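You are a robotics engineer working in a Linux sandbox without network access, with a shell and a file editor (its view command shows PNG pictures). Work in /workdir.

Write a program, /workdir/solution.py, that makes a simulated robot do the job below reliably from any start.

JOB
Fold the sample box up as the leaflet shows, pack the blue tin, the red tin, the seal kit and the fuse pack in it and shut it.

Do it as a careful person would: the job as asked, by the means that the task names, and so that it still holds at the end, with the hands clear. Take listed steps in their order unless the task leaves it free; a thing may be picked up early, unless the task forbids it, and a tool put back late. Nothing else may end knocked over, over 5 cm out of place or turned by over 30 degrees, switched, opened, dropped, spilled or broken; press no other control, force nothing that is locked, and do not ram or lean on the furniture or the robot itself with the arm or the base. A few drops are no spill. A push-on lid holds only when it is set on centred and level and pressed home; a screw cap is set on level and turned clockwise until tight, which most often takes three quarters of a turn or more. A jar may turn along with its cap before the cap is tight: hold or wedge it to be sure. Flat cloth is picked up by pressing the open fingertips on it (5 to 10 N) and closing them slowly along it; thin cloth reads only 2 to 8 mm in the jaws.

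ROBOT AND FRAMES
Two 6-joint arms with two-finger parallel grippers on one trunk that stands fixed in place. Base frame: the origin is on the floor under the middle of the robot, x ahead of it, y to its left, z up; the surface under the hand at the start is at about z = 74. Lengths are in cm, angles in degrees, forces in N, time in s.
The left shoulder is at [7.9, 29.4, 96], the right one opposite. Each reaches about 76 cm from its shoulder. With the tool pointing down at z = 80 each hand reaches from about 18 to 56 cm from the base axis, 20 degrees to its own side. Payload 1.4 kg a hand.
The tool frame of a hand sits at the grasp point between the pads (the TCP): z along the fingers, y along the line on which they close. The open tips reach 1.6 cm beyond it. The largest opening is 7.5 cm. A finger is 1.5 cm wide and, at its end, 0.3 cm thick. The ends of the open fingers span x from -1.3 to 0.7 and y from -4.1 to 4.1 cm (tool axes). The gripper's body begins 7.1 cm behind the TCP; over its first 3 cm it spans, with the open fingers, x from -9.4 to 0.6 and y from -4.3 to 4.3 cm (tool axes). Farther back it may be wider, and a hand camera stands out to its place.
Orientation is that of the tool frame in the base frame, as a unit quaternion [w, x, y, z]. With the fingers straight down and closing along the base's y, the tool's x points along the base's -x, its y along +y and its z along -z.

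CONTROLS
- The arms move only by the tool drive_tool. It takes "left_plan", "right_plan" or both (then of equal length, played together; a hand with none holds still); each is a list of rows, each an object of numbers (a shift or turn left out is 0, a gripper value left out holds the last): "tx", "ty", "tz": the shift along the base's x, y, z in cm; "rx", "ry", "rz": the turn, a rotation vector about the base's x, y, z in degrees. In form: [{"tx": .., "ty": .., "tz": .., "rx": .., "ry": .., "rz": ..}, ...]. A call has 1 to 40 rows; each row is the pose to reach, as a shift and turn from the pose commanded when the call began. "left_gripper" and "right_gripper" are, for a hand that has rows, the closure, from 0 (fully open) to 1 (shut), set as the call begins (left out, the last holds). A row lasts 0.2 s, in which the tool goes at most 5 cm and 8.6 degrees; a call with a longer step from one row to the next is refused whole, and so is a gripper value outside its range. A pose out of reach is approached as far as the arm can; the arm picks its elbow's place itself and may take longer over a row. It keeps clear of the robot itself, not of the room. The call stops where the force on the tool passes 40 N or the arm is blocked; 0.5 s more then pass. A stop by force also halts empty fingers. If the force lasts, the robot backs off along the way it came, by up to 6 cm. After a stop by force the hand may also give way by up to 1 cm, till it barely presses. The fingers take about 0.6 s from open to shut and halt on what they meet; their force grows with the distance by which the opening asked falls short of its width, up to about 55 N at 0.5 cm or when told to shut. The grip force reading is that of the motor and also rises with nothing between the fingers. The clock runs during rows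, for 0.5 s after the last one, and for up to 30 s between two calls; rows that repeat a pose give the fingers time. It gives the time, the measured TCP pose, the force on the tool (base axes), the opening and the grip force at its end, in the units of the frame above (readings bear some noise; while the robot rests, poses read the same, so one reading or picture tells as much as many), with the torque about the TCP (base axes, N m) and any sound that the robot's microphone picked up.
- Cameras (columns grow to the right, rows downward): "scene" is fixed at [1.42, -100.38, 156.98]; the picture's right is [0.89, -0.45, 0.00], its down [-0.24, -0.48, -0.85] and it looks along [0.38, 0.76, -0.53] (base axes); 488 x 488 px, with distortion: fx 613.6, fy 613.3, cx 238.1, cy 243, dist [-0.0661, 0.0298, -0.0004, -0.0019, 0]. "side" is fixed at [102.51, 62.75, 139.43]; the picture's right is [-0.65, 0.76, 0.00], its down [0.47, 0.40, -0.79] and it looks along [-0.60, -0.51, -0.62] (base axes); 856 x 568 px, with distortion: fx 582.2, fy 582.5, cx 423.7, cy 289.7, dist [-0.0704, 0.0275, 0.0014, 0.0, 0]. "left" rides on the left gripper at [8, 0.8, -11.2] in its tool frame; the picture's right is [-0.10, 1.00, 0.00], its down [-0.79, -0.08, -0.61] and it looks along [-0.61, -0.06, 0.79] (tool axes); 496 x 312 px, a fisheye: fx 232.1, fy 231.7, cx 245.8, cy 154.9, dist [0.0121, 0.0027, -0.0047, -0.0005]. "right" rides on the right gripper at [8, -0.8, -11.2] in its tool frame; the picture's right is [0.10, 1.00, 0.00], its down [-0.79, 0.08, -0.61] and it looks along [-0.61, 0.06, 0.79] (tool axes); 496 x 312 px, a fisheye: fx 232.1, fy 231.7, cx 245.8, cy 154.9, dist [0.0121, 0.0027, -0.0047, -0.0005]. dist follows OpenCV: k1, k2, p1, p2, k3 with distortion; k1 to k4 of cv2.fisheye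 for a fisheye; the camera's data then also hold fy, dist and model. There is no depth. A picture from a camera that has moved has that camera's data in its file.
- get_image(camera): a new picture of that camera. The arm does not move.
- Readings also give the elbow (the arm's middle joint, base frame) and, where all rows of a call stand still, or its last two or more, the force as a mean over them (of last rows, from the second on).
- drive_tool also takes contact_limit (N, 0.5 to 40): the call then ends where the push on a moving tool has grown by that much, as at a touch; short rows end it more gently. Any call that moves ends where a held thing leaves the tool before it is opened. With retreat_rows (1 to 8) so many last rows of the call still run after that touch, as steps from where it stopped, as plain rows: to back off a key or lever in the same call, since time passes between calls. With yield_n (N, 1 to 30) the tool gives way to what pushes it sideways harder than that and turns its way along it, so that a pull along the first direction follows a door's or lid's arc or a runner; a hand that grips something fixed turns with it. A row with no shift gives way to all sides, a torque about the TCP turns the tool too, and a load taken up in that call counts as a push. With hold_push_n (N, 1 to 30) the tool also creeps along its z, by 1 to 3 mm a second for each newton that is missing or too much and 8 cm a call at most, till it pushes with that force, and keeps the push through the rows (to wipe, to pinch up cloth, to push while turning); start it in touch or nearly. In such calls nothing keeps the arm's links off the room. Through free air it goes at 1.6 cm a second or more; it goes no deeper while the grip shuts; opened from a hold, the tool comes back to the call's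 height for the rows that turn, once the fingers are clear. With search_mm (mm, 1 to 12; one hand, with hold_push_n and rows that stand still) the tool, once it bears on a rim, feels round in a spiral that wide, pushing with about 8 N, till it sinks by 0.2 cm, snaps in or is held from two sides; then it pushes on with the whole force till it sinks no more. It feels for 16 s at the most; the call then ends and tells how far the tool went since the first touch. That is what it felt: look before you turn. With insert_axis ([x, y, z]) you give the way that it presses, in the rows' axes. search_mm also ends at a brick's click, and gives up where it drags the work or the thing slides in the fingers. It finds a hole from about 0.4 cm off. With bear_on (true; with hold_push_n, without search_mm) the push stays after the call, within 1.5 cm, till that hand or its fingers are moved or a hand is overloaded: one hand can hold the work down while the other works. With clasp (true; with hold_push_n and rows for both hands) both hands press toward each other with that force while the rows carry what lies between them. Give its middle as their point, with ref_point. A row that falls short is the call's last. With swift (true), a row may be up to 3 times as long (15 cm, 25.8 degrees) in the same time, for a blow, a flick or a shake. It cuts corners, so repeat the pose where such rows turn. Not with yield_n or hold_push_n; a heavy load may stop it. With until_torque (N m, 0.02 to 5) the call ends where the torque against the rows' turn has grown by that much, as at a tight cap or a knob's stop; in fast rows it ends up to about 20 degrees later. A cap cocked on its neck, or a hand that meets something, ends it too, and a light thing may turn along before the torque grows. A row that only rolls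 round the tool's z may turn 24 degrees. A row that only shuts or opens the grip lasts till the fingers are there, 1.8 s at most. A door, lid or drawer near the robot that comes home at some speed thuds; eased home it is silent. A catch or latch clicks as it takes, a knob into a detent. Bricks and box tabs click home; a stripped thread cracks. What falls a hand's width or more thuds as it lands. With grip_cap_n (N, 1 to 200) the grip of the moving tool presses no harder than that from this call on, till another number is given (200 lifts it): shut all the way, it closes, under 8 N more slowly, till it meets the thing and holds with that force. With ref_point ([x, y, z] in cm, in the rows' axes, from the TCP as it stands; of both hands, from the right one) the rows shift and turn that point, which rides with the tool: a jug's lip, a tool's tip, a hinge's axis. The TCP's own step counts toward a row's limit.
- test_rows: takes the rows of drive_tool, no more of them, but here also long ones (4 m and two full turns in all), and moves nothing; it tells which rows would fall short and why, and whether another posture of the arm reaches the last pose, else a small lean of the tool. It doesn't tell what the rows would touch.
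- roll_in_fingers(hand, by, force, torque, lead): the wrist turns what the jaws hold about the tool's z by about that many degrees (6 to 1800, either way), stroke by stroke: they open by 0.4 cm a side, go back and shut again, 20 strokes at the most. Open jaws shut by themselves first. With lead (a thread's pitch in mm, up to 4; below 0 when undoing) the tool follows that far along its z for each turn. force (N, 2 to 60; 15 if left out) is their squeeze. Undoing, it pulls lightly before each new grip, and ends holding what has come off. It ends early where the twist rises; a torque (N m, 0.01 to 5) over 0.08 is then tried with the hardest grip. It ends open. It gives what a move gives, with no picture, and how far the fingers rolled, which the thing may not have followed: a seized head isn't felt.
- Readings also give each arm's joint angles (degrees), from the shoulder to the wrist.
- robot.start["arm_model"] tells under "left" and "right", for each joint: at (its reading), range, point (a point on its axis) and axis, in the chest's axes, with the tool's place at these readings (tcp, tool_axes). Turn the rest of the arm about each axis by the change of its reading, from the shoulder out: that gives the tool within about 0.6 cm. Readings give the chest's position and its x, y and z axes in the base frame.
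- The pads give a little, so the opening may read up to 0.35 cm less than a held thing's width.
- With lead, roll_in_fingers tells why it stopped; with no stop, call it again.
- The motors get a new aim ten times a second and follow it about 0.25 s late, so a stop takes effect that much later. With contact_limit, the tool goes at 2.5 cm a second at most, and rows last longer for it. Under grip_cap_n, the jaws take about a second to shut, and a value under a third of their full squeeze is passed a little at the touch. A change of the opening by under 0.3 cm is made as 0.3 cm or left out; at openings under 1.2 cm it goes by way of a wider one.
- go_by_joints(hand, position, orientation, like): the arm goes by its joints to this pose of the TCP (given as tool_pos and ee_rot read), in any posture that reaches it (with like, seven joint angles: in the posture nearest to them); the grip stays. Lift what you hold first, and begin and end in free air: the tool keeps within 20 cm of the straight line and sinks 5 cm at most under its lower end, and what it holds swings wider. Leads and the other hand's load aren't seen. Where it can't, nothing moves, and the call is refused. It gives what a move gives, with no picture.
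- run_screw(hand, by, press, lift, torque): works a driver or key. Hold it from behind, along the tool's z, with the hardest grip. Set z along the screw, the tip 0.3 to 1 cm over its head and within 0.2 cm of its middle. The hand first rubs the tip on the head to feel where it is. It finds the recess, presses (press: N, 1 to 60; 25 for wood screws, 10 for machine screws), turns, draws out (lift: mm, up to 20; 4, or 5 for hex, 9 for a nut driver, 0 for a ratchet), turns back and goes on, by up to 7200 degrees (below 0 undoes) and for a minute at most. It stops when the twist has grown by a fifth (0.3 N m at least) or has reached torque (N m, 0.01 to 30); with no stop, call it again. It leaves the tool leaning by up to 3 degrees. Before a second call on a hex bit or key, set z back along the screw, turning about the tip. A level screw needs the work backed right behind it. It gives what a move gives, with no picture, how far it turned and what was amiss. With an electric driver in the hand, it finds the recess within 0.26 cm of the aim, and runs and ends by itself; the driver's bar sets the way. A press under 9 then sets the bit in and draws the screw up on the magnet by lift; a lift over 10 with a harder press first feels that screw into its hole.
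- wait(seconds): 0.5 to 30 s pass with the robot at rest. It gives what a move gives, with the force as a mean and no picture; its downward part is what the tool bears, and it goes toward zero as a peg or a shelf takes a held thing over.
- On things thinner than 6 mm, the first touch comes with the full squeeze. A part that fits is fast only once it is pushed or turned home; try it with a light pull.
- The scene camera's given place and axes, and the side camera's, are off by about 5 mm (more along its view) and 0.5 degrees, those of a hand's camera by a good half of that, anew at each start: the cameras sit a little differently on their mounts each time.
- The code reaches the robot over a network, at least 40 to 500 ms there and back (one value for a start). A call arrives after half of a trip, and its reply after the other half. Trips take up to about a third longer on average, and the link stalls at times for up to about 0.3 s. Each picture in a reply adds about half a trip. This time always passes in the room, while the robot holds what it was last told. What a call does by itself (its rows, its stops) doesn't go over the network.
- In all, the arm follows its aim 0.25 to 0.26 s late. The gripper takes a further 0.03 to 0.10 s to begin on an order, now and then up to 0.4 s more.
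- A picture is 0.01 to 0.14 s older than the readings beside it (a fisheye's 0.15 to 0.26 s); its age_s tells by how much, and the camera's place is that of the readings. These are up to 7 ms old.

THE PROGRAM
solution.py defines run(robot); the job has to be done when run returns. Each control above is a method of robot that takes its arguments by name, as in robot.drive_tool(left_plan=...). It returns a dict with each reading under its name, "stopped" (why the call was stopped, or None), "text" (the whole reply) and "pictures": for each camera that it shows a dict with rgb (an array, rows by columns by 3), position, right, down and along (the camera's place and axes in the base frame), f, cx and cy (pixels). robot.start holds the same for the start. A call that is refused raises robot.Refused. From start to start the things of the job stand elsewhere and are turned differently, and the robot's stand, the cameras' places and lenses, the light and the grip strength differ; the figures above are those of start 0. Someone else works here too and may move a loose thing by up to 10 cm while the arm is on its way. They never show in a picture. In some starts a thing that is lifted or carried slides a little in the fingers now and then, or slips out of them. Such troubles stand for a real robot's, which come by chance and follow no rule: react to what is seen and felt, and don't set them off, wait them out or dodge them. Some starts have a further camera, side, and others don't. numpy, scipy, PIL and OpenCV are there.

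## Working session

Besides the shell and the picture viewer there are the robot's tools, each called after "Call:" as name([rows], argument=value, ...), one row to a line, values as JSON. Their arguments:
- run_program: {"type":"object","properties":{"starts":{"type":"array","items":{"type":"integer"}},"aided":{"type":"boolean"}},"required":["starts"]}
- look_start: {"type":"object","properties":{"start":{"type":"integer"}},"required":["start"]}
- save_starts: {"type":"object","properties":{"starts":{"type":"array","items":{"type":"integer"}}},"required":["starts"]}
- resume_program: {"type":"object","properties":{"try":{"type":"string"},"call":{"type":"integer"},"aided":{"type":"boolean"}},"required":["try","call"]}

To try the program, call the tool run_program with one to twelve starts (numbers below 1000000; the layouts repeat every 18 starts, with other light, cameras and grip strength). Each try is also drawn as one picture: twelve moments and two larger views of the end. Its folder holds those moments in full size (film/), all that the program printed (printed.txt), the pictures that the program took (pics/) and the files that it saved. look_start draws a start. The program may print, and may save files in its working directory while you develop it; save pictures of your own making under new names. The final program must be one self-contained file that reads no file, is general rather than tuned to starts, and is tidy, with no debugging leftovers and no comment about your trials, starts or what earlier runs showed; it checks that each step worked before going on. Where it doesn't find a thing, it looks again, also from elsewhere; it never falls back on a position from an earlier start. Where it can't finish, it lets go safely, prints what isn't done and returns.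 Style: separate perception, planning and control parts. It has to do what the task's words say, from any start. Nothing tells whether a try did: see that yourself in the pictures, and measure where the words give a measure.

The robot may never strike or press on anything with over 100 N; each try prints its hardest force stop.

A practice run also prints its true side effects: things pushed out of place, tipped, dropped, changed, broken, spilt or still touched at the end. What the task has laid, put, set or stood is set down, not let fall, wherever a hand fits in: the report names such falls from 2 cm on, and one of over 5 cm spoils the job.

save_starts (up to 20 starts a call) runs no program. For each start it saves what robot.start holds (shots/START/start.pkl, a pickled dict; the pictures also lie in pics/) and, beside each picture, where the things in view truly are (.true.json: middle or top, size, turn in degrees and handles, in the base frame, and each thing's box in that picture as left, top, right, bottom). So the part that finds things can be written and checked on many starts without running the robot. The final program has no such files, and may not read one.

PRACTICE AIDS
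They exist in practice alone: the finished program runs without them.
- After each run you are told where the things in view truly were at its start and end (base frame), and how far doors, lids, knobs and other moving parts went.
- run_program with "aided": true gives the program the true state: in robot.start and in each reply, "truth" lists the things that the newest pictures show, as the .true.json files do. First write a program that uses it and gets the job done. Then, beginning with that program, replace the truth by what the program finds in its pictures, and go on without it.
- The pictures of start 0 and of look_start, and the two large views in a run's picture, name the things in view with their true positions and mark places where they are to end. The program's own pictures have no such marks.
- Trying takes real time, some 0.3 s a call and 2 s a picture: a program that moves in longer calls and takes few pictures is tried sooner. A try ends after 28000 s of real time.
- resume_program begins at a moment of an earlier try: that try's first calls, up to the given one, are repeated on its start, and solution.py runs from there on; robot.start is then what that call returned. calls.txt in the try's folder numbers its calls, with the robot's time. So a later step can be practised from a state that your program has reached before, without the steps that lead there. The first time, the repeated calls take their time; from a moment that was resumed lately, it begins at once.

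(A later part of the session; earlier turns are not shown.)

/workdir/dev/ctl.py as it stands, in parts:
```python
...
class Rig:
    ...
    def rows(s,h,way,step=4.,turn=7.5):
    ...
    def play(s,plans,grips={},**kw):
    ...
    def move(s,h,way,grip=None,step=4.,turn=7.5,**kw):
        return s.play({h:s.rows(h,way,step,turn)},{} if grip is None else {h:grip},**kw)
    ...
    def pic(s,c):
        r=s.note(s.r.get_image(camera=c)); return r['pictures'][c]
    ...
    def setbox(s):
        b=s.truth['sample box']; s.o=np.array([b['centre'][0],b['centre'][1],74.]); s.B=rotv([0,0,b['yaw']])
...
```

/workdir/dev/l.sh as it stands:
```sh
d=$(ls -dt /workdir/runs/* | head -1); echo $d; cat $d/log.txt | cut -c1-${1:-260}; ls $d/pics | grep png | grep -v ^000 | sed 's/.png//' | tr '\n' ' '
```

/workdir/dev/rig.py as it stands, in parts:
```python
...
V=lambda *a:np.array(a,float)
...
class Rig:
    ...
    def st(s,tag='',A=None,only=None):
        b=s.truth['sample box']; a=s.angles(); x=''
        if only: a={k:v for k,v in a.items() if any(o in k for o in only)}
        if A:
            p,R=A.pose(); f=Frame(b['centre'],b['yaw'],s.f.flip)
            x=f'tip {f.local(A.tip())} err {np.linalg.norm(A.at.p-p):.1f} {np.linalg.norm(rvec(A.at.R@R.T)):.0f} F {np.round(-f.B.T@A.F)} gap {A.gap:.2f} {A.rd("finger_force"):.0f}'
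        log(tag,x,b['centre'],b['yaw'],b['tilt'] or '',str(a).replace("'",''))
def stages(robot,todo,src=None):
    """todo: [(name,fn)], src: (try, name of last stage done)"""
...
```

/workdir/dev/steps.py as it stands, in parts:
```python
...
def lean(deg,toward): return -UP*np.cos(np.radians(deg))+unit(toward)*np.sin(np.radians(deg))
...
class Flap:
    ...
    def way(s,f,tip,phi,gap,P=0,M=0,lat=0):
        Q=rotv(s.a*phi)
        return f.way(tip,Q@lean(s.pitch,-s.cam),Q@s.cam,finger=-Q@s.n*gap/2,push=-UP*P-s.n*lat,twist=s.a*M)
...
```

Call:
resume_program(try="016_start6", call=19, aided=true)

```text
start 6: the program ran to its end; ended at 108 s after 33 calls; force stops 0; side effects: sample box is still touched; sample box right side is still touched; picture: runs/019_start6/film.png
truly, at the start (base frame, cm): sample box middle [39.1, -6.4, 74.1], turned 10.0 degrees; blue tin middle [49.8, -34.0, 74.9], turned -15.0 degrees; sample box inside top [39.0, -6.2, 74.3], turned 10.0 degrees; red tin middle [41.3, -41.3, 74.9], turned -170.0 degrees; seal kit middle [56.4, 25.5, 74.9], turned 14.0 degrees; fuse pack middle [43.1, 35.6, 74.9], turned 116.0 degrees; sample box inner wall middle [41.9, -23.3, 74.1], turned to 0.0 degrees (shut 90.0, open 0.0); sample box back wall middle [37.1, 5.1, 74.1], turned to -0.0 degrees (shut 90.0, open 0.0); sample box lid middle [35.3, 16.0, 74.1], turned to 0.0 degrees (shut 90.0, open 0.0); sample box wall top middle [41.4, -20.6, 74.1], turned to -0.0 degrees (shut 90.0, open 0.0); sample box left lid wing middle [24.3, 14.5, 74.1], turned to 0.0 degrees (shut 90.0, open 0.0); sample box front wall middle [41.0, -17.9, 74.1], turned to -0.0 degrees (shut 90.0, open 0.0); sample box left back ear middle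 [25.2, 3.0, 74.1], turned to 0.0 degrees (shut 90.0, open 0.0); sample box left front ear middle [29.1, -20.0, 74.1], turned to -0.0 degrees (shut 90.0, open 0.0); sample box right lid wing middle [46.2, 18.2, 74.1], turned to 0.0 degrees (shut 90.0, open 0.0); sample box lid flap middle [33.5, 26.5, 74.1], turned to 0.0 degrees (shut 90.0, open 0.0)
truly, at the end (base frame, cm): sample box middle [35.2, -6.3, 74.1], turned 5.0 degrees; blue tin middle [49.8, -34.0, 74.9], turned -15.0 degrees; sample box inside top [35.1, -6.1, 74.3], turned 5.0 degrees; red tin middle [41.3, -41.3, 74.9], turned -170.0 degrees; seal kit middle [56.4, 25.5, 74.9], turned 14.0 degrees; fuse pack middle [43.1, 35.6, 74.9], turned 116.0 degrees; sample box right side middle [47.2, -5.2, 74.2], turned to 0.0 degrees (shut 90.0, open 0.0); sample box right front ear middle [48.3, -16.9, 74.2], turned to 0.2 degrees (shut 90.0, open 0.0); sample box front wall middle [36.2, -17.9, 74.2], turned to 0.0 degrees (shut 90.0, open 0.0); sample box right back ear middle [46.2, 6.3, 74.2], turned to 0.1 degrees (shut 90.0, open 0.0); sample box wall top middle [36.5, -20.6, 74.2], turned to -0.0 degrees (shut 90.0, open 0.0); sample box inner wall middle [36.7, -23.4, 74.2], turned to -0.0 degrees (shut 90.0, open 0.0); sample box back wall middle [34.1, 5.3, 74.1], turned to -0.0 degrees (shut 90.0, open 0.0); sample box lid flap middle [32.1, 27.0, 74.2], turned to 0.0 degrees (shut 90.0, open 0.0); sample box left side middle [23.1, -7.4, 74.2], turned to 0.0 degrees (shut 90.0, open 0.0); sample box left front ear middle [24.2, -19.1, 74.2], turned to 0.1 degrees (shut 90.0, open 0.0)
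truly, parts that move: sample box inner wall turns from 90 (shut) to 0 (open) degrees: 0 at the start, 0 to 0 on the way, -0 at the end; sample box back wall turns from 90 (shut) to 0 (open) degrees: -0 at the start, -0 to -0 on the way, -0 at the end; sample box lid turns from 90 (shut) to 0 (open) degrees: 0 at the start, 0 to 0 on the way, 0 at the end; sample box wall top turns from 90 (shut) to 0 (open) degrees: -0 at the start, -0 to -0 on the way, -0 at the end; sample box left lid wing turns from 90 (shut) to 0 (open) degrees: 0 at the start, 0 to 0 on the way, 0 at the end; sample box front wall turns from 90 (shut) to 0 (open) degrees: -0 at the start, -0 to 0.1 on the way, 0 at the end; sample box left back ear turns from 90 (shut) to 0 (open) degrees: 0 at the start, 0 to 0 on the way, 0 at the end; sample box left front ear turns from 90 (shut) to 0 (open) degrees: -0 at the start, -0 to 0.1 on the way, 0.1 at the end
ckpt t 52
```

```bash
cd /workdir/dev; sh l.sh 200
```

```text
/workdir/runs/019_start6
== t
down tip [12.19 -5.28 -0.07] err 0.4 0 F [ -5.  -1. -12.] gap 6.57 0 [39.1, -6.4, 74.1] 10.0  {}
squeeze tip [12.08 -5.17 -0.1 ] err 0.3 0 F [ -2.  -0. -12.] gap 4.33 8 [39.2, -6.4, 74.2] 10.0  {}
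7 tip [11.83 -4.98  0.42] err 0.6 1 F [ -6.  -1. -11.] gap 3.57 0 [38.9, -6.4, 74.2] 10.0  {}
14 tip [11.97 -4.69  0.8 ] err 0.9 2 F [ -8.   0. -11.] gap 3.55 0 [38.7, -6.4, 74.2] 9.0  {}
20 tip [11.82 -4.73  1.1 ] err 0.7 1 F [ -6.  -0. -13.] gap 3.55 0 [38.6, -6.4, 74.2] 9.0  {}
26 tip [11.74 -4.66  1.31] err 0.8 1 F [ -5.  -1. -13.] gap 3.53 0 [38.6, -6.4, 74.2] 9.0  {}
open tip [13.09 -4.87  0.71] err 0.2 1 F [ 6.  3. -3.] gap 6.61 0 [38.2, -6.3, 74.2] 8.0  {}
down tip [12.1  -4.96 -0.08] err 0.3 0 F [ -4.  -2. -12.] gap 6.59 0 [38.2, -6.3, 74.2] 8.0  {}
squeeze tip [11.96 -5.13 -0.12] err 0.3 0 F [  4.   1. -12.] gap 4.56 8 [38.3, -6.3, 74.2] 9.0  {}
7 tip [11.77 -4.78  0.49] err 0.7 2 F [ -1.   0. -12.] gap 3.67 0 [38.1, -6.3, 74.2] 9.0  {}
14 tip [11.85 -4.52  0.83] err 1.1 2 F [ -7.  -1. -12.] gap 3.67 0 [38.0, -6.3, 74.2] 8.0  {}
20 tip [11.68 -4.6   1.07] err 0.8 2 F [ -7.  -0. -11.] gap 3.65 0 [37.8, -6.3, 74.2] 8.0  {}
26 tip [11.6  -4.62  1.31] err 0.7 2 F [ -5.   0. -13.] gap 3.65 0 [37.6, -6.3, 74.2] 8.0  {}
open tip [13.12 -5.    0.76] err 0.2 1 F [ 8.  2. -3.] gap 6.66 0 [37.2, -6.3, 74.1] 7.0  {}
down tip [12.04 -4.98 -0.07] err 0.3 0 F [  9.   3. -11.] gap 6.64 0 [37.2, -6.3, 74.2] 7.0  {}
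squeeze tip [12.12 -4.94 -0.06] err 0.3 0 F [  1.   0. -12.] gap 4.54 5 [37.3, -6.3, 74.2] 7.0  {}
7 tip [12.04 -4.68  0.44] err 0.4 1 F [ -3.  -0. -11.] gap 3.72 0 [36.5, -6.4, 74.2] 7.0  {}
14 tip [12.08 -4.58  0.84] err 0.8 2 F [ -6.  -2. -12.] gap 3.72 0 [36.5, -6.4, 74.2] 7.0  {}
20 tip [12.05 -4.52  1.09] err 0.9 2 F [ -6.  -1. -13.] gap 3.70 0 [36.5, -6.4, 74.2] 7.0  {}
26 tip [11.97 -4.52  1.44] err 0.9 2 F [ -6.  -1. -11.] gap 3.67 0 [36.5, -6.4, 74.2] 7.0  {}
open tip [13.4  -4.96  0.82] err 0.2 1 F [ 7.  1. -3.] gap 6.57 0 [36.2, -6.3, 74.1] 6.0  {}
down tip [12.01 -5.08 -0.03] err 0.3 0 F [ -1.  -1. -12.] gap 6.55 0 [36.2, -6.3, 74.2] 6.0  {}
squeeze tip [11.78 -5.25 -0.06] err 0.3 0 F [ -2.  -2. -12.] gap 5.17 5 [36.4, -6.3, 74.2] 7.0  {}
7 tip [12.12 -4.63  0.58] err 0.8 2 F [ -7.  -0. -13.] gap 4.51 12 [36.3, -6.3, 74.1] 6.0  {+side: 10}
14 tip [11.82 -4.6   0.83] err 0.7 1 F [ -5.  -1. -12.] gap 3.57 0 [36.0, -6.3, 74.2] 6.0  {}
20 tip [11.59 -4.69  1.06] err 0.7 2 F [ -6.  -1. -11.] gap 3.55 0 [35.8, -6.3, 74.2] 6.0  {}
26 tip [11.52 -4.64  1.31] err 0.7 1 F [ -5.  -1. -13.] gap 3.53 0 [35.6, -6.3, 74.2] 6.0  {}
open tip [12.97 -4.9   0.75] err 0.3 1 F [ 7.  5. -4.] gap 6.64 0 [35.2, -6.3, 74.1] 5.0  {}
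ckpt t 52 t 107.4ls: cannot access '/workdir/runs/019_start6/pics': No such file or directory
```

```bash
cd /workdir; ls; ls dev runs; cat dev/rig.py
```

```text
dev
pics
runs
shots
solution.py
start0
view
dev:
__pycache__
cal1.py
cal2.py
cal3.py
cal_all.pkl
cam.py
ctl.py
geo.py
grip.py
joints.txt
kfit.py
kin.py
l.sh
log.txt
model.py
mont.py
ov.py
rig.py
scan1.py
steps.py
t.py
tips.py
top.py

runs:
002_start0
003_start0
003_start15
003_start6
004_start15
005_start8
006_start8
007_start8
008_start6
009_start6
010_start6
011_start6
012_start6
013_start6
014_start6
015_start6
016_start6
017_start6
018_start6
019_start6
import numpy as np, pickle, os, cv2, glob
from collections import namedtuple
from kin import *
from model import *
from cam import *
from ctl import log, gtorque, COMP, fit_mount
from scipy.optimize import least_squares
np.set_printoptions(precision=2,suppress=True,linewidth=200)
KP=np.radians([80,80,80,10,10,10])
TIP=np.array([.6,0,1.6]); UP=np.array([0,0,1.]); ZERO=np.zeros(3)
V=lambda *a:np.array(a,float)
def unit(a): a=np.asarray(a,float); return a/np.linalg.norm(a)
HULL=np.array([[.6,4.1,1.6],[.6,-4.1,1.6],[.6,7,-7],[.6,-7,-7],[-9.4,5,-6],[-9.4,-5,-6],[9.5,0,-11.2],[-4.4,4,-18],[-4.4,-4,-18],[0,0,-18],[-8.8,0,-18]])
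class Way(namedtuple('Way','p R F T')):
    def shifted(s,d): return s._replace(p=s.p+d)
def way(p,R): return Way(np.asarray(p,float),R,ZERO,ZERO)
def blend(a,b,f):
    R=rotv(rvec(b.R@a.R.T)*f)@a.R; ta,tb=a.p+a.R@TIP,b.p+b.R@TIP
    return Way(ta+(tb-ta)*f-R@TIP,R,a.F+(b.F-a.F)*f,a.T+(b.T-a.T)*f)
class Frame:
    def __init__(s,xy,yaw,flip):
        s.o=V(xy[0],xy[1],74); s.flip=flip; s.yaw=yaw; s.B=rotv([0,0,yaw])@np.diag([flip,1,1.])
    def W(s,p): return s.o+s.B@np.asarray(p,float)
    def local(s,p): return s.B.T@(p-s.o)
    def way(s,tip,along,cam,finger=None,push=ZERO,twist=ZERO):
        """finger: offset of the meant tip from the middle (box axes)"""
        z=s.B@unit(along); x=s.B@np.asarray(cam,float); x=unit(x-z*(x@z)); R=np.stack([x,np.cross(z,x),z],1)
        t=s.W(tip); p=t-R@TIP-(ZERO if finger is None else s.B@finger); F=s.B@np.asarray(push,float)
        return Way(p,R,F,np.cross((t-p)/100,F)+s.flip*s.B@np.asarray(twist,float))
class Arm:
    def __init__(s,rig,h):
        s.g=rig; s.h=h; s.ch=Chain(rig.last,h); s.off=np.zeros(6); s.mount=np.zeros(6); s.sg=1 if h=='left' else -1
        s.sync()
    def rd(s,k): return s.g.last[s.h+'_'+k]
    def read(s): return V(*s.rd('tool_pos')),R_of(s.rd('ee_rot'))
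    def sync(s): s.cmd=s.read(); s.at=None; s.at=way(*s.pose())
    @property
    def gap(s): return s.rd('finger_gap')
    @property
    def F(s): return V(*s.rd('ft_force'))
    def bias(s,q): return s.off+COMP*gtorque(s.ch,q)
    def pose(s):
        q=s.ch.ik(*s.read())[0]; return s.ch.fk(q+s.bias(q)-COMP*s.load(q,getattr(s,'at',None)))
    def load(s,q,w):
        if w is None or not(w.F.any() or w.T.any()): return np.zeros(6)
        J=s.ch.jac(q)[2]; return J[:3].T@w.F*(180/np.pi/100)+J[3:].T@w.T
    def tip(s,y=0): p,R=s.pose(); return p+R@(TIP+[0,y,0])
    def joints(s,w):
        q,short=s.ch.ik(w.p,w.R); tau=s.load(q,w)
        q=q-s.bias(q)+COMP*tau; return q,q+tau/KP,short
    def check(s,w):
        q,qc,short=s.joints(w); p,R=s.ch.fk(qc); H=p+HULL@R.T; low=H[:,2]<100
        return min(s.ch.margin(q),s.ch.margin(qc),q[2]-12,3*((H[low,0].min() if low.any() else 99)-16))-100*short,np.linalg.norm(p-w.p)
    def margin(s,w): return s.check(w)[0]
    def rows(s,ways,step,turn):
        out=[]; a=s.at; last=s.cmd
        for b in ways:
            if s.margin(b)<2: log('REACH',s.h,b.p,s.joints(b))
            end=s.ch.fk(s.joints(b)[1])
            n=max(1,int(np.ceil(max(np.linalg.norm(end[0]-last[0])/step,np.linalg.norm(rvec(end[1]@last[1].T))/turn))))
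            for i in range(1,n+1):
                w=blend(a,b,i/n); p,R=s.ch.fk(s.joints(w)[1]) if s.ch.ik(w.p,w.R)[1]==0 else (w.p,w.R)
                d=rvec(R@last[1].T); m=max(1,int(np.ceil(max(np.linalg.norm(p-last[0])/4.9,np.linalg.norm(d)/8.4))))
                out+=[(last[0]+(p-last[0])*k/m,rotv(d*k/m)@last[1],w) for k in range(1,m+1)]; last=(p,R)
            a=b
        return out
    def move(s,*ways,gap=None,step=4.,turn=7.5,**kw): return s.g.play({s.h:s.rows(ways,step,turn)},{} if gap is None else {s.h:gap},**kw)
    def grip(s,gap,n=1,**kw): return s.g.play({s.h:[(*s.cmd,s.at)]*n},{s.h:gap},**kw)
    def lift(s,z,**kw):
        p,R=s.pose(); return s.move(way(p,R),way([p[0],p[1],max(p[2],z)],R),**kw)
    def park(s,gap=7.5):
        p,R=s.pose(); s.move(way([p[0],p[1],max(p[2],86)],R),way([30.,s.sg*38,95.],DOWN),gap=gap)
class Stop(Exception): pass
class Rig:
    strict=True
    def __init__(s,robot):
        s.r=robot; s.last=robot.start; s.truth={}; s.n=0; s.note(robot.start); s.n=0
        s.arm={h:Arm(s,h) for h in ('left','right')}; s.setbox()
    def __getstate__(s): return {k:v for k,v in s.__dict__.items() if k not in('r','last')}
    def note(s,r):
        s.n+=1
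        if 'left_tool_pos' in r: s.last=r
        for t in r.get('truth',[]): s.truth[t['name']]=t
        return r
    def play(s,plans,gaps={},**kw):
        n=max(len(v) for v in plans.values()); plans={h:v+[v[-1]]*(n-len(v)) for h,v in plans.items()}
        for i in range(0,n,40):
            a=dict(kw)
            for h,v in plans.items():
                p,R=s.arm[h].cmd
                a[h+'_plan']=[dict(zip(('tx','ty','tz','rx','ry','rz'),map(float,np.r_[p1-p,rvec(R1@R.T)]))) for p1,R1,_ in v[i:i+40]]
                if h in gaps: a[h+'_gripper']=float(np.clip(1-gaps[h]/7.5,0,1))
            r=s.note(s.r.drive_tool(**a))
            extra=[l for l in r['text'].split('\n') if not l.startswith(('t:','left_','right_','chest','left joints','right joints','stops so'))]
            if extra: log('  TEXT',r['t'],[l.replace('hand out of reach, approached as far as the arm can','SHORT')[:170] for l in extra])
            bad=False
            for h,v in plans.items():
                if r['stopped'] or h+' hand out of reach' in r['text']: s.arm[h].sync(); bad=True
                else: e=v[i:i+40][-1]; s.arm[h].cmd=e[:2]; s.arm[h].at=e[2]
            if bad:
                if s.strict and 'left the tool' not in r['text']: raise Stop()
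                return False
        return True
    def pic(s,c): return s.note(s.r.get_image(camera=c))['pictures'][c]
    def calibrate(s):
        b=s.truth['sample box']; c=np.array(b['centre']); yaw=b['yaw']
        for h,o,sg in (('right','left',-1),('left','right',1)):
            s.arm[o].park(); A=s.arm[h]; D=[]; k=6*s.f.flip
            for dx,dy,z,rz,rx,ry in ((-1,6*sg+k,90,-10*sg,0,0),(0,4*sg+k,88,-80*sg,-15*sg,0),(2,5*sg+k,86,10*sg,-20*sg,0),(4,sg*2+k,90,-30*sg,0,-15)):
                R=rotv([rx,ry,0])@rotv([0,0,rz])@DOWN; p=np.array([c[0]+dx,c[1]+dy,z])
                while A.margin(way(p,R))<6: p+=[-.7,.5*sg,-.1]
                A.move(way(p,R),way(p,R)); pic=s.pic(h); d,H,rms,good,_,_=fit_flat(pic,c,yaw); p,R=A.read(); mt,e=fit_mount(pic,p,R)
                q=A.ch.ik(p,R)[0]; D.append(dict(d=d,H=H,p=p,R=R,J=A.ch.jac(q)[2],g=gtorque(A.ch,q),c=np.array(pic['position']),mt=mt))
            mt=np.median([x['mt'] for x in D],0)
            def f(z):
                out=[]
                for x in D:
                    d=x['J']@(z[:6]+COMP*x['g']); pc=x['p']+d[:3]+rotv(d[3:])@(x['c']-x['p']+x['R']@z[6:9])
                    e=np.r_[pc-x['c'],d[3:]+x['R']@z[9:12]]-x['d']
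                    C=np.linalg.inv(x['H'])*.5+np.diag([.07]*3+[.12]*3)**2; out.append(np.linalg.solve(np.linalg.cholesky(C),e))
                return np.r_[np.concatenate(out),z[:6]/[.6,1,1,2,2,1.5],(z[6:9]-mt)/.07,z[9:12]/.3]
            r=least_squares(f,np.zeros(12)); A.off=r.x[:6]; A.mount=r.x[6:]; A.at=way(*A.pose()); log('calib',h,r.x,round(r.cost,1))
        A.park()
    def setbox(s):
        b=s.truth['sample box']; s.f=Frame(b['centre'],b['yaw'],1 if abs(b['yaw'])<90 else -1)
        s.front,s.back=[s.arm[h] for h in ('right','left')[::s.f.flip]]
        return s.f
    def angles(s):
        seen={t['name'] for t in s.last.get('truth',[])}
        return {k[11:].replace('left ','-').replace('right ','+').replace(' wall','').replace('lid ','').replace('front ','f').replace('back ','b'):round(t['now']) for k,t in sorted(s.truth.items()) if 'now' in t and k in seen and abs(t['now'])>.5}
    def st(s,tag='',A=None,only=None):
        b=s.truth['sample box']; a=s.angles(); x=''
        if only: a={k:v for k,v in a.items() if any(o in k for o in only)}
        if A:
            p,R=A.pose(); f=Frame(b['centre'],b['yaw'],s.f.flip)
            x=f'tip {f.local(A.tip())} err {np.linalg.norm(A.at.p-p):.1f} {np.linalg.norm(rvec(A.at.R@R.T)):.0f} F {np.round(-f.B.T@A.F)} gap {A.gap:.2f} {A.rd("finger_force"):.0f}'
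        log(tag,x,b['centre'],b['yaw'],b['tilt'] or '',str(a).replace("'",''))
def stages(robot,todo,src=None):
    """todo: [(name,fn)], src: (try, name of last stage done)"""
    if src:
        g=pickle.load(open(f'/workdir/runs/{src[0]}/{src[1]}.pkl','rb')); g.r=robot; g.last=robot.start
        pickle.dump(g,open(src[1]+'.pkl','wb'))
    else: g=Rig(robot)
    for name,fn in todo:
        log('==',name)
        try: fn(g)
        except Stop: g.st('STOP'); [g.pic(c) for c in('side','scene')]; return
        pickle.dump(g,open(name+'.pkl','wb')); print('ckpt',name,g.n); log('ckpt',name,g.n,'t',g.last.get('t'))
```

```bash
cd /workdir; cat dev/steps.py; cat dev/kin.py; cat solution.py
```

```text
from rig import *
U=V(1,0,0); VV=V(0,1,0)
def lean(deg,toward): return -UP*np.cos(np.radians(deg))+unit(toward)*np.sin(np.radians(deg))
def crease_moment(th,length): return .0006*length*(8+.38*th if th>13 else th)
class Flap:
    def __init__(s,c,n,L,length,cam,pitch,P=24):
        s.c=V(*c,.3); s.n=np.asarray(n,float); s.L=L; s.length=length; s.a=np.cross(s.n,UP); s.cam=np.asarray(cam,float); s.pitch=pitch; s.P=P
        s.seat=s.c-s.n*.8; s.gap=L+1.7
    def way(s,f,tip,phi,gap,P=0,M=0,lat=0):
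        Q=rotv(s.a*phi)
        return f.way(tip,Q@lean(s.pitch,-s.cam),Q@s.cam,finger=-Q@s.n*gap/2,push=-UP*P-s.n*lat,twist=s.a*M)
    def rad(s,th,r): return s.c-UP*.15+r*(s.n*np.cos(np.radians(th))+UP*np.sin(np.radians(th)))
    def hover(s,f,h): return s.way(f,s.seat+UP*h,-2,s.gap)
    def press(s,f): return s.way(f,s.seat,-2,s.gap,s.P,-.2)
    def rock(s,f,phi,gap): return s.way(f,s.seat,phi,gap,s.P,min(.2,phi*.015),3)
    def bend(s,f,th,load=1): return s.way(f,s.rad(th,1.5),th-90,0,7*load,crease_moment(th,s.length)*load)
    def keys(s,f): return [s.hover(f,6),s.press(f),s.rock(f,28,5),s.bend(f,142),s.bend(f,80,0)]
def rate(A,ways):
    c=np.array([A.check(w) for w in ways]); return c[:,1].max()+3*max(0,7-c[:,0].min())
def plan_side(g,f,signs):
    out=[]
    for s in signs:
        for A,cam in ((g.front,-VV),(g.back,VV)):
            for v in (-5,0,5):
                for pitch in (0,10,20,30):
                    fl=Flap((9.65*s,v),U*s,4.93,17.6,cam,pitch,22); out.append((rate(A,fl.keys(f))+abs(v)*.1,s,A,fl))
    return min(out,key=lambda x:x[0])
def prise(g,A,fl,phis,first,only,cap=18):
    f=g.setbox()
    if first: A.move(fl.hover(f,8),gap=fl.gap)
    A.move(fl.hover(f,1.2),gap=fl.gap)
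    A.move(fl.hover(f,0),fl.press(f),step=1.5); g.st('down',A,only)
    A.grip(fl.L-1.3,grip_cap_n=cap); g.st('squeeze',A,only)
    for phi in phis:
        A.move(fl.rock(f,phi,A.gap),gap=fl.L-1.3,step=1,turn=3); g.st(phi,A,only)
    return f
def raise_side(g,A,fl,only):
    f=prise(g,A,fl,(8,16,22,28),True,only)
    A.move(fl.way(f,fl.seat,10,fl.gap,3),gap=fl.gap); g.st('open',A,only)
    f=prise(g,A,fl,(8,16,24,30),False,only)
    A.move(fl.way(f,fl.rad(75,1.5),15,2.5,8,.4),gap=0,grip_cap_n=40); g.st('pinch',A,only)
    for th in (105,120,132,142):
        A.move(fl.bend(f,th),step=1.5,turn=4); g.st(th,A,only)
    A.move(fl.bend(f,110,.5),fl.bend(f,80,0),step=1.5); g.st('back',A,only)
def slide(g,A,fl,xy,yaw):
    f=g.setbox(); p,R=A.pose(); to=Frame(xy,yaw if f.flip>0 else 180+yaw,f.flip); Q=to.B@f.B.T
    A.move(way(to.o+Q@(p-f.o),Q@R),step=1.5,turn=3); g.st('slid',A)
    A.grip(2.5); A.lift(84); g.st('done',A)
def side1(g):
    c,s,A,fl=plan_side(g,g.setbox(),(1,-1)); log('plan',c,s,A.h,fl.c,fl.pitch); g.s=s
    raise_side(g,A,fl,['side','ear']); slide(g,A,fl,(41 if s>0 else 35,-7),0); g.A=A
def side2(g):
    c,s,A,fl=plan_side(g,g.setbox(),(-g.s,)); log('plan',c,s,A.h,fl.c,fl.pitch)
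    if A is not g.A: g.A.park()
    raise_side(g,A,fl,['side','ear']); slide(g,A,fl,(38,-6),0)
import numpy as np
from scipy.spatial.transform import Rotation as Rot
def rotv(v): return Rot.from_rotvec(np.radians(np.asarray(v,float))).as_matrix()
def rvec(R): return np.degrees(Rot.from_matrix(R).as_rotvec())
def R_of(q): return Rot.from_quat([q[1],q[2],q[3],q[0]]).as_matrix()
def q_of(R):
    q=Rot.from_matrix(R).as_quat(); return [float(q[3]),float(q[0]),float(q[1]),float(q[2])]
DOWN=np.diag([-1.,1,-1])
def axis_rot(a,deg):
    t=np.radians(deg); c,s=np.cos(t),np.sin(t); x,y,z=a; C=1-c
    return np.array([[c+x*x*C,x*y*C-z*s,x*z*C+y*s],[y*x*C+z*s,c+y*y*C,y*z*C-x*s],[z*x*C-y*s,z*y*C+x*s,c+z*z*C]])
class Chain:
    def __init__(s,start,hand):
        m=start['arm_model'][hand]; C=np.array(start['chest axes'],float).T; o=np.array(start['chest position'],float)
        s.idx=[i for i,a in enumerate(m['axis']) if np.linalg.norm(a)>.5]
        s.q0=np.array(m['at'])[s.idx]; s.lim=np.array(m['range'])[s.idx]
        s.pts=np.array(m['point'])[s.idx]@C.T+o; ax=np.array(m['axis'])[s.idx]@C.T; s.ax=ax/np.linalg.norm(ax,axis=1)[:,None]
        s.p0=C@m['tcp']+o; s.R0=Rot.from_matrix(C@np.array(m['tool_axes']).T).as_matrix()
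    def fk(s,q,full=False):
        R=np.eye(3); t=np.zeros(3); P=[];A=[]
        for p,a,d in zip(s.pts,s.ax,q-s.q0):
            P.append(R@p+t); A.append(R@a)
            Q=axis_rot(a,d); t=t+R@(p-Q@p); R=R@Q
        p=R@s.p0+t
        return (p,R@s.R0,np.array(P),np.array(A)) if full else (p,R@s.R0)
    def jac(s,q):
        p,R,P,A=s.fk(q,True)
        return p,R,np.vstack([np.cross(A,p-P).T*np.pi/180,A.T])
    def prep(s):
        P=s.pts; s.head0=np.arctan2(*(P[1]-P[0])[1::-1]); f=np.array([np.cos(s.head0),np.sin(s.head0),0])
        w=P[5]+s.ax[5]*((P[4]-P[5])@s.ax[5]); s.wrist=s.R0.T@(w-s.p0)
        links=np.array([P[2]-P[1],P[3]-P[2],w-P[3]]); s.len=np.linalg.norm(links,axis=1); s.a0=np.arctan2(links@f,links[:,2])%(2*np.pi)
        s.a0[0]=np.arctan2(links[0]@f,links[0,2]); s.r0=(P[1]-P[0])@f
    def ik(s,p,R,q=None):
        if not hasattr(s,'wrist'): s.prep()
        w=p+R@s.wrist-s.pts[0]; head=np.arctan2(w[1],w[0]); f=np.array([np.cos(head),np.sin(head),0])
        a3=np.arctan2(R[:,2]@f,R[2,2])%(2*np.pi); l1,l2,l3=s.len
        r=w@f-s.r0-l3*np.sin(a3); z=w[2]+s.pts[0,2]-s.pts[1,2]-l3*np.cos(a3); d=np.hypot(r,z)
        bend=np.arccos(np.clip((d*d-l1*l1-l2*l2)/(2*l1*l2),-1,1)); a1=np.arctan2(r,z)-np.arctan2(l2*np.sin(bend),l1+l2*np.cos(bend))
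        A=np.array([a1,a1+bend,a3])-s.a0; dq=np.degrees(np.r_[((head-s.head0+np.pi)%(2*np.pi)-np.pi)*s.ax[0,2],A[0],np.diff(A),0,0])
        M=(axis_rot(s.ax[0],dq[0])@axis_rot(s.ax[1],dq[1:4].sum())).T@R@s.R0.T
        ang=lambda a,b,n:np.degrees(np.arctan2(np.cross(a,b)@n,a@b))
        dq[4]=ang(s.ax[5],M@s.ax[5],s.ax[4]); dq[5]=ang(M.T@s.ax[4],s.ax[4],s.ax[5])
        q=s.q0+dq; q[5]=(q[5]+180)%360-180
        return q,max(0,d-l1-l2)
    def margin(s,q): return float(np.minimum(q-s.lim[:,0],s.lim[:,1]-q).min())
import sys; sys.path.insert(0,'/workdir/dev')
from steps import *
def t(g):
    A=g.front; fl=Flap((9.65,-5),U,4.93,17.6,-VV,10,13); only=['side']
    for k in range(4):
        f=prise(g,A,fl,(7,14,20,26),k==0,only,cap=9)
        A.move(fl.way(f,fl.seat,10,fl.gap,3),gap=fl.gap); g.st('open',A,only)
def run(robot):
    stages(robot,[('t',t)],('016_start6','cal'))
```

View /workdir/start0/pics/000_side.png

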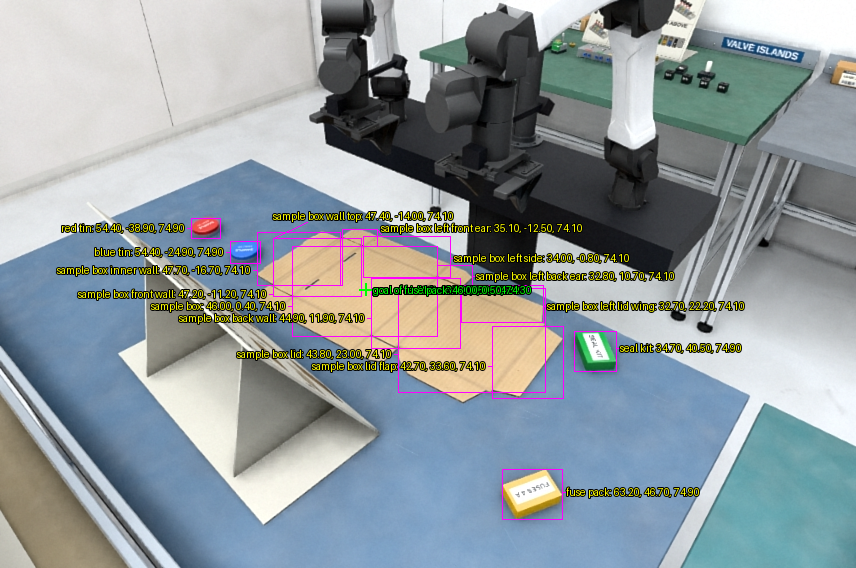

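```bash
cd /workdir; cat dev/l.sh; cat dev/ctl.py | head -30; cat dev/model.py | head -60; cat > solution.py <<'E'
import sys; sys.path.insert(0,'/workdir/dev')
from steps import *
def t(g):
    f=g.setbox(); A,H=g.front,g.back; only=['side']
    hw=lambda z,P,lat=0: f.way(V(1,6,z),lean(20,-VV),VV,push=V(lat,0,-P))
    n=U; c=V(9.65,-4,.15)
    def pw(th,r,N,T=0,P=0,dz=0):
        d=n*np.cos(np.radians(th))+UP*np.sin(np.radians(th)); e=UP*np.cos(np.radians(th))-n*np.sin(np.radians(th))
        return f.way(c+d*r+n*.3+UP*dz,lean(15,VV),-VV,push=-n*N+e*T-UP*P)
    H.move(hw(8,0),gap=0); H.move(hw(1,0),hw(.3,18),step=2); g.st('hold',H,only)
    A.move(pw(0,6.5,0,dz=8),gap=0); A.move(pw(0,6.5,0,dz=1),pw(0,6.5,0,P=3,dz=-.15),step=2); g.st('down',A,only)
    A.move(pw(0,4.93,3,P=3,dz=-.15),step=1.5); g.st('touch',A,only)
    g.play({A.h:A.rows([pw(0,4.93,13,P=2,dz=-.15)],2,5),H.h:H.rows([hw(.3,18,5)],2,5)}); g.st('push',A,only)
    for th in (0,10,20,30,45,60):
        A.move(pw(th,4.93,13*np.cos(np.radians(th*1.2)),T=2,dz=-.15),step=1.5); g.st(th,A,only)
    g.pic('side')
    for th in (80,100,120,135,145):
        A.move(pw(th,4,0,T=9),step=1.5); g.st(th,A,only)
    g.pic('side')
    A.move(pw(90,4,0),pw(60,5,0),step=2); g.st('back',A,only)
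def run(robot):
    stages(robot,[('t',t)],('016_start6','cal'))
E
```

```text
d=$(ls -dt /workdir/runs/* | head -1); echo $d; cat $d/log.txt | cut -c1-${1:-260}; ls $d/pics | grep png | grep -v ^000 | sed 's/.png//' | tr '\n' ' '
import numpy as np, pickle, os, cv2
from kin import *
from model import *
from cam import *
from scipy.optimize import least_squares
np.set_printoptions(precision=2,suppress=True,linewidth=200)
LOG=open('log.txt','a')
JL=open('joints.txt','a')
def log(*a): print(*a,file=LOG,flush=True)
COMP=np.array([0,.08,0,.85,.4,0])
def gtorque(ch,q):
    p,R,P,Ax=ch.fk(q,True)
    com=[(P[0],0),((P[1]+P[2])/2,1.47),((P[2]+P[3])/2,.98),((P[3]+P[4])/2,.47),(P[5],.4),(p+R@[-4.4,0,-9.5],.7)]
    return np.array([sum(np.cross((c-P[j])/100,[0,0,-9.81*m])@Ax[j] for c,m in com[j:]) for j in range(6)])
FING=[((.5,4.1,1.12),(0,1,.2)),((.5,4.185,.72),(0,1,.2)),((.5,4.295,.12),(0,1,.2)),((.5,4.4,-.48),(0,1,.2)),((.5,4.53,-1.),(0,1,.25)),
      ((.5,3.94,1.58),(0,0,1)),((.05,3.8,1.43),(0,-1,.25)),((-.67,3.8,1.19),(0,-1,.2)),((-1.17,3.8,.69),(0,-1,.15))]
def fit_mount(c,p,R):
    P=np.array([np.array(a)*[1,s,1] for s in(1,-1) for a,n in FING])@R.T+p; N=np.array([np.array(n)*[1,s,1] for s in(1,-1) for a,n in FING])@R.T
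    val=cv2.GaussianBlur(np.clip(c['rgb'].max(2),50,130).astype(np.float32),(0,0),.6)
    m=project(c,P); n=project(c,P+.05*N)-m; n/=np.linalg.norm(n,axis=1)[:,None]
    J=np.stack([(project(c,P-R[:,k]*.01)-m)/.01 for k in range(3)],-1)
    G=np.mgrid[-.9:.91:.06,-.9:.91:.06,-.9:.91:.06].reshape(3,-1).T; xy=m+np.einsum('pik,gk->gpi',J,G)
    sc=np.nan_to_num(sample(val,xy+1.2*n)-sample(val,xy-1.2*n)); wt=np.ones(len(P)); wt[[5,14]]=3
    d=G[(sc@wt).argmax()]
    for _ in range(3):
        m=project(c,P-R@d); s=np.arange(-3,3.1,.25); V=sample(val,m[:,None]+n[:,None]*s[None,:,None]); g=np.clip(np.diff(V,axis=1),0,None)**2
        off=(g*(s[1:]-.125)).sum(1)/(g.sum(1)+1e-6); A=np.einsum('pi,pik->pk',n,J); d=d+np.linalg.lstsq(A*wt[:,None],off*wt,rcond=None)[0]
    return d,off.std()
class Rig:
    def __init__(s,robot):
import numpy as np, cv2
from kin import *
from cam import project
TH=0.3
def mirror(poly): return [(-u,v) for u,v in poly][::-1]
def sym(half): return half+mirror(half)
# name: parent, point of crease, outward direction, outline (u,v)
PANELS={'base':(None,None,None,sym([(9.65,-9.15),(9.65,9.15)])),
 'front':('base',(0,-9.15),(0,-1),sym([(9.65,-14.07),(9.65,-9.15)])),
 'top':('front',(0,-14.07),(0,-1),sym([(9.4,-14.74),(9.4,-14.07)])),
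 'inner':('top',(0,-14.74),(0,-1),sym([(3.6,-19.55),(3.65,-19.85),(6.9,-19.85),(6.95,-19.55),(9.05,-19.55),(9.35,-14.74)])),
 'back':('base',(0,9.15),(0,1),sym([(9.65,9.15),(9.65,14.07)])),
 'lid':('back',(0,14.07),(0,1),sym([(9.2,14.07),(9.2,31.36)])),
 'flap':('lid',(0,31.36),(0,1),sym([(8.65,31.36),(7.55,35.35)]))}
for s,n in ((1,'+'),(-1,'-')):
    f=(lambda p:p) if s>0 else mirror
    PANELS['side'+n]=('base',(9.65*s,0),(s,0),f([(9.65,-8.82),(14.58,-8.82),(14.58,8.82),(9.65,8.82)]))
    PANELS['fear'+n]=('side'+n,(0,-8.82),(0,-1),f([(9.95,-14.9),(13.3,-14.9),(14.4,-12.9),(14.4,-8.82),(9.95,-8.82)]))
    PANELS['bear'+n]=('side'+n,(0,8.82),(0,1),f([(9.95,8.82),(14.4,8.82),(14.4,12.5),(13.4,14.45),(9.95,14.45)]))
    PANELS['wing'+n]=('lid',(9.2*s,0),(s,0),f([(9.2,14.6),(10.4,15.25),(11.8,16.7),(13.3,19.05),(13.3,29.0),(9.2,30.6)]))
def inside(poly,p):
    poly=np.asarray(poly); a=poly; b=np.roll(poly,-1,0); x=p[:,0,None]; y=p[:,1,None]
    with np.errstate(all='ignore'):
        c=((a[:,1]>y)!=(b[:,1]>y))&(x<(b[:,0]-a[:,0])*(y-a[:,1])/(b[:,1]-a[:,1])+a[:,0])
    return c.sum(1)%2==1
def outline(step=.7):
    P=[];N=[];W=[]
    for n,(_,_,_,poly) in PANELS.items():
        poly=np.array(poly)
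        for a,b in zip(poly,np.roll(poly,-1,0)):
            L=np.linalg.norm(b-a); k=int(L/step)
            if k<1: continue
            t=(b-a)/L; nn=np.array([t[1],-t[0]])
            for f in (np.arange(k)+.5)/k: P.append(a+(b-a)*f); N.append(nn); W.append(n)
    P=np.array(P);N=np.array(N);W=np.array(W)
    free=np.ones(len(P),bool)
    for n,(_,_,_,poly) in PANELS.items(): free&=~inside(poly,P+N*.05)&~inside(poly,P+N*.8)
    return P[free],N[free],W[free]
def moved(c,d):
    R=rotv(d[3:]); c=dict(c); c['position']=np.asarray(c['position'])+d[:3]
    for k in ('right','down','along'): c[k]=R@np.asarray(c[k])
    return c
def sample(img,xy): return cv2.remap(img,xy[...,0].astype(np.float32),xy[...,1].astype(np.float32),cv2.INTER_LINEAR,borderValue=np.nan)
def fit_flat(c,ctr,yaw,dbg=None):
    P,N,W=outline(); Rz=rotv([0,0,yaw]); P=np.c_[P,np.full(len(P),TH)]@Rz.T+[ctr[0],ctr[1],74]; N=np.c_[N,0*N[:,0]]@Rz.T
    rgb=c['rgb'].astype(np.float32); card=cv2.GaussianBlur(rgb[...,0]-rgb[...,2],(0,0),.7); val=cv2.GaussianBlur(rgb.max(2),(0,0),.7)
    d=np.zeros(6)
    for rng in (26,18,10,6,4,3,3):
        cc=moved(c,d); m=project(cc,P); T=np.cross(N,[0,0,1.]); t=project(cc,P+.1*T)-m; n=np.c_[t[:,1],-t[:,0]]; n/=np.linalg.norm(n,axis=1)[:,None]
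        n*=np.sign(((project(cc,P+.1*N)-m)*n).sum(1))[:,None]
        s=np.arange(-rng-3,rng+3.1,.5); xy=m[:,None]+n[:,None]*s[None,:,None]
        A=sample(card,xy); V=sample(val,xy)
        g=A[:,4:-8]-A[:,8:-4]; ok=(A[:,:-12]>25)&(A[:,12:]<-5)&(V[:,12:]>60)&(V[:,:-12]>100); g=np.where(ok,np.nan_to_num(g),0)
        k=g.argmax(1); i=np.arange(len(k)); good=(g[i,k]>15)&(k>0)&(k<g.shape[1]-1); k=np.clip(k,1,g.shape[1]-2)
        den=g[i,k-1]-2*g[i,k]+g[i,k+1]; off=s[6:-6][k]+.25*(g[i,k-1]-g[i,k+1])/np.minimum(den,-1e-6)
        tgt=m+n*off[:,None]
        for _ in range(4):
            f=lambda d:((project(moved(c,d),P[good])-tgt[good])*n[good]).sum(1)
            r=f(d); J=np.stack([(f(d+e*.01)-r)/.01 for e in np.eye(6)],1); w=1/(1+(r/(rng/4))**2)
            H=J.T@(J*w[:,None])+np.diag([.3]*3+[.02]*3); d=d-np.linalg.solve(H,J.T@(w*r)+np.diag([.3]*3+[.02]*3)@d)
```

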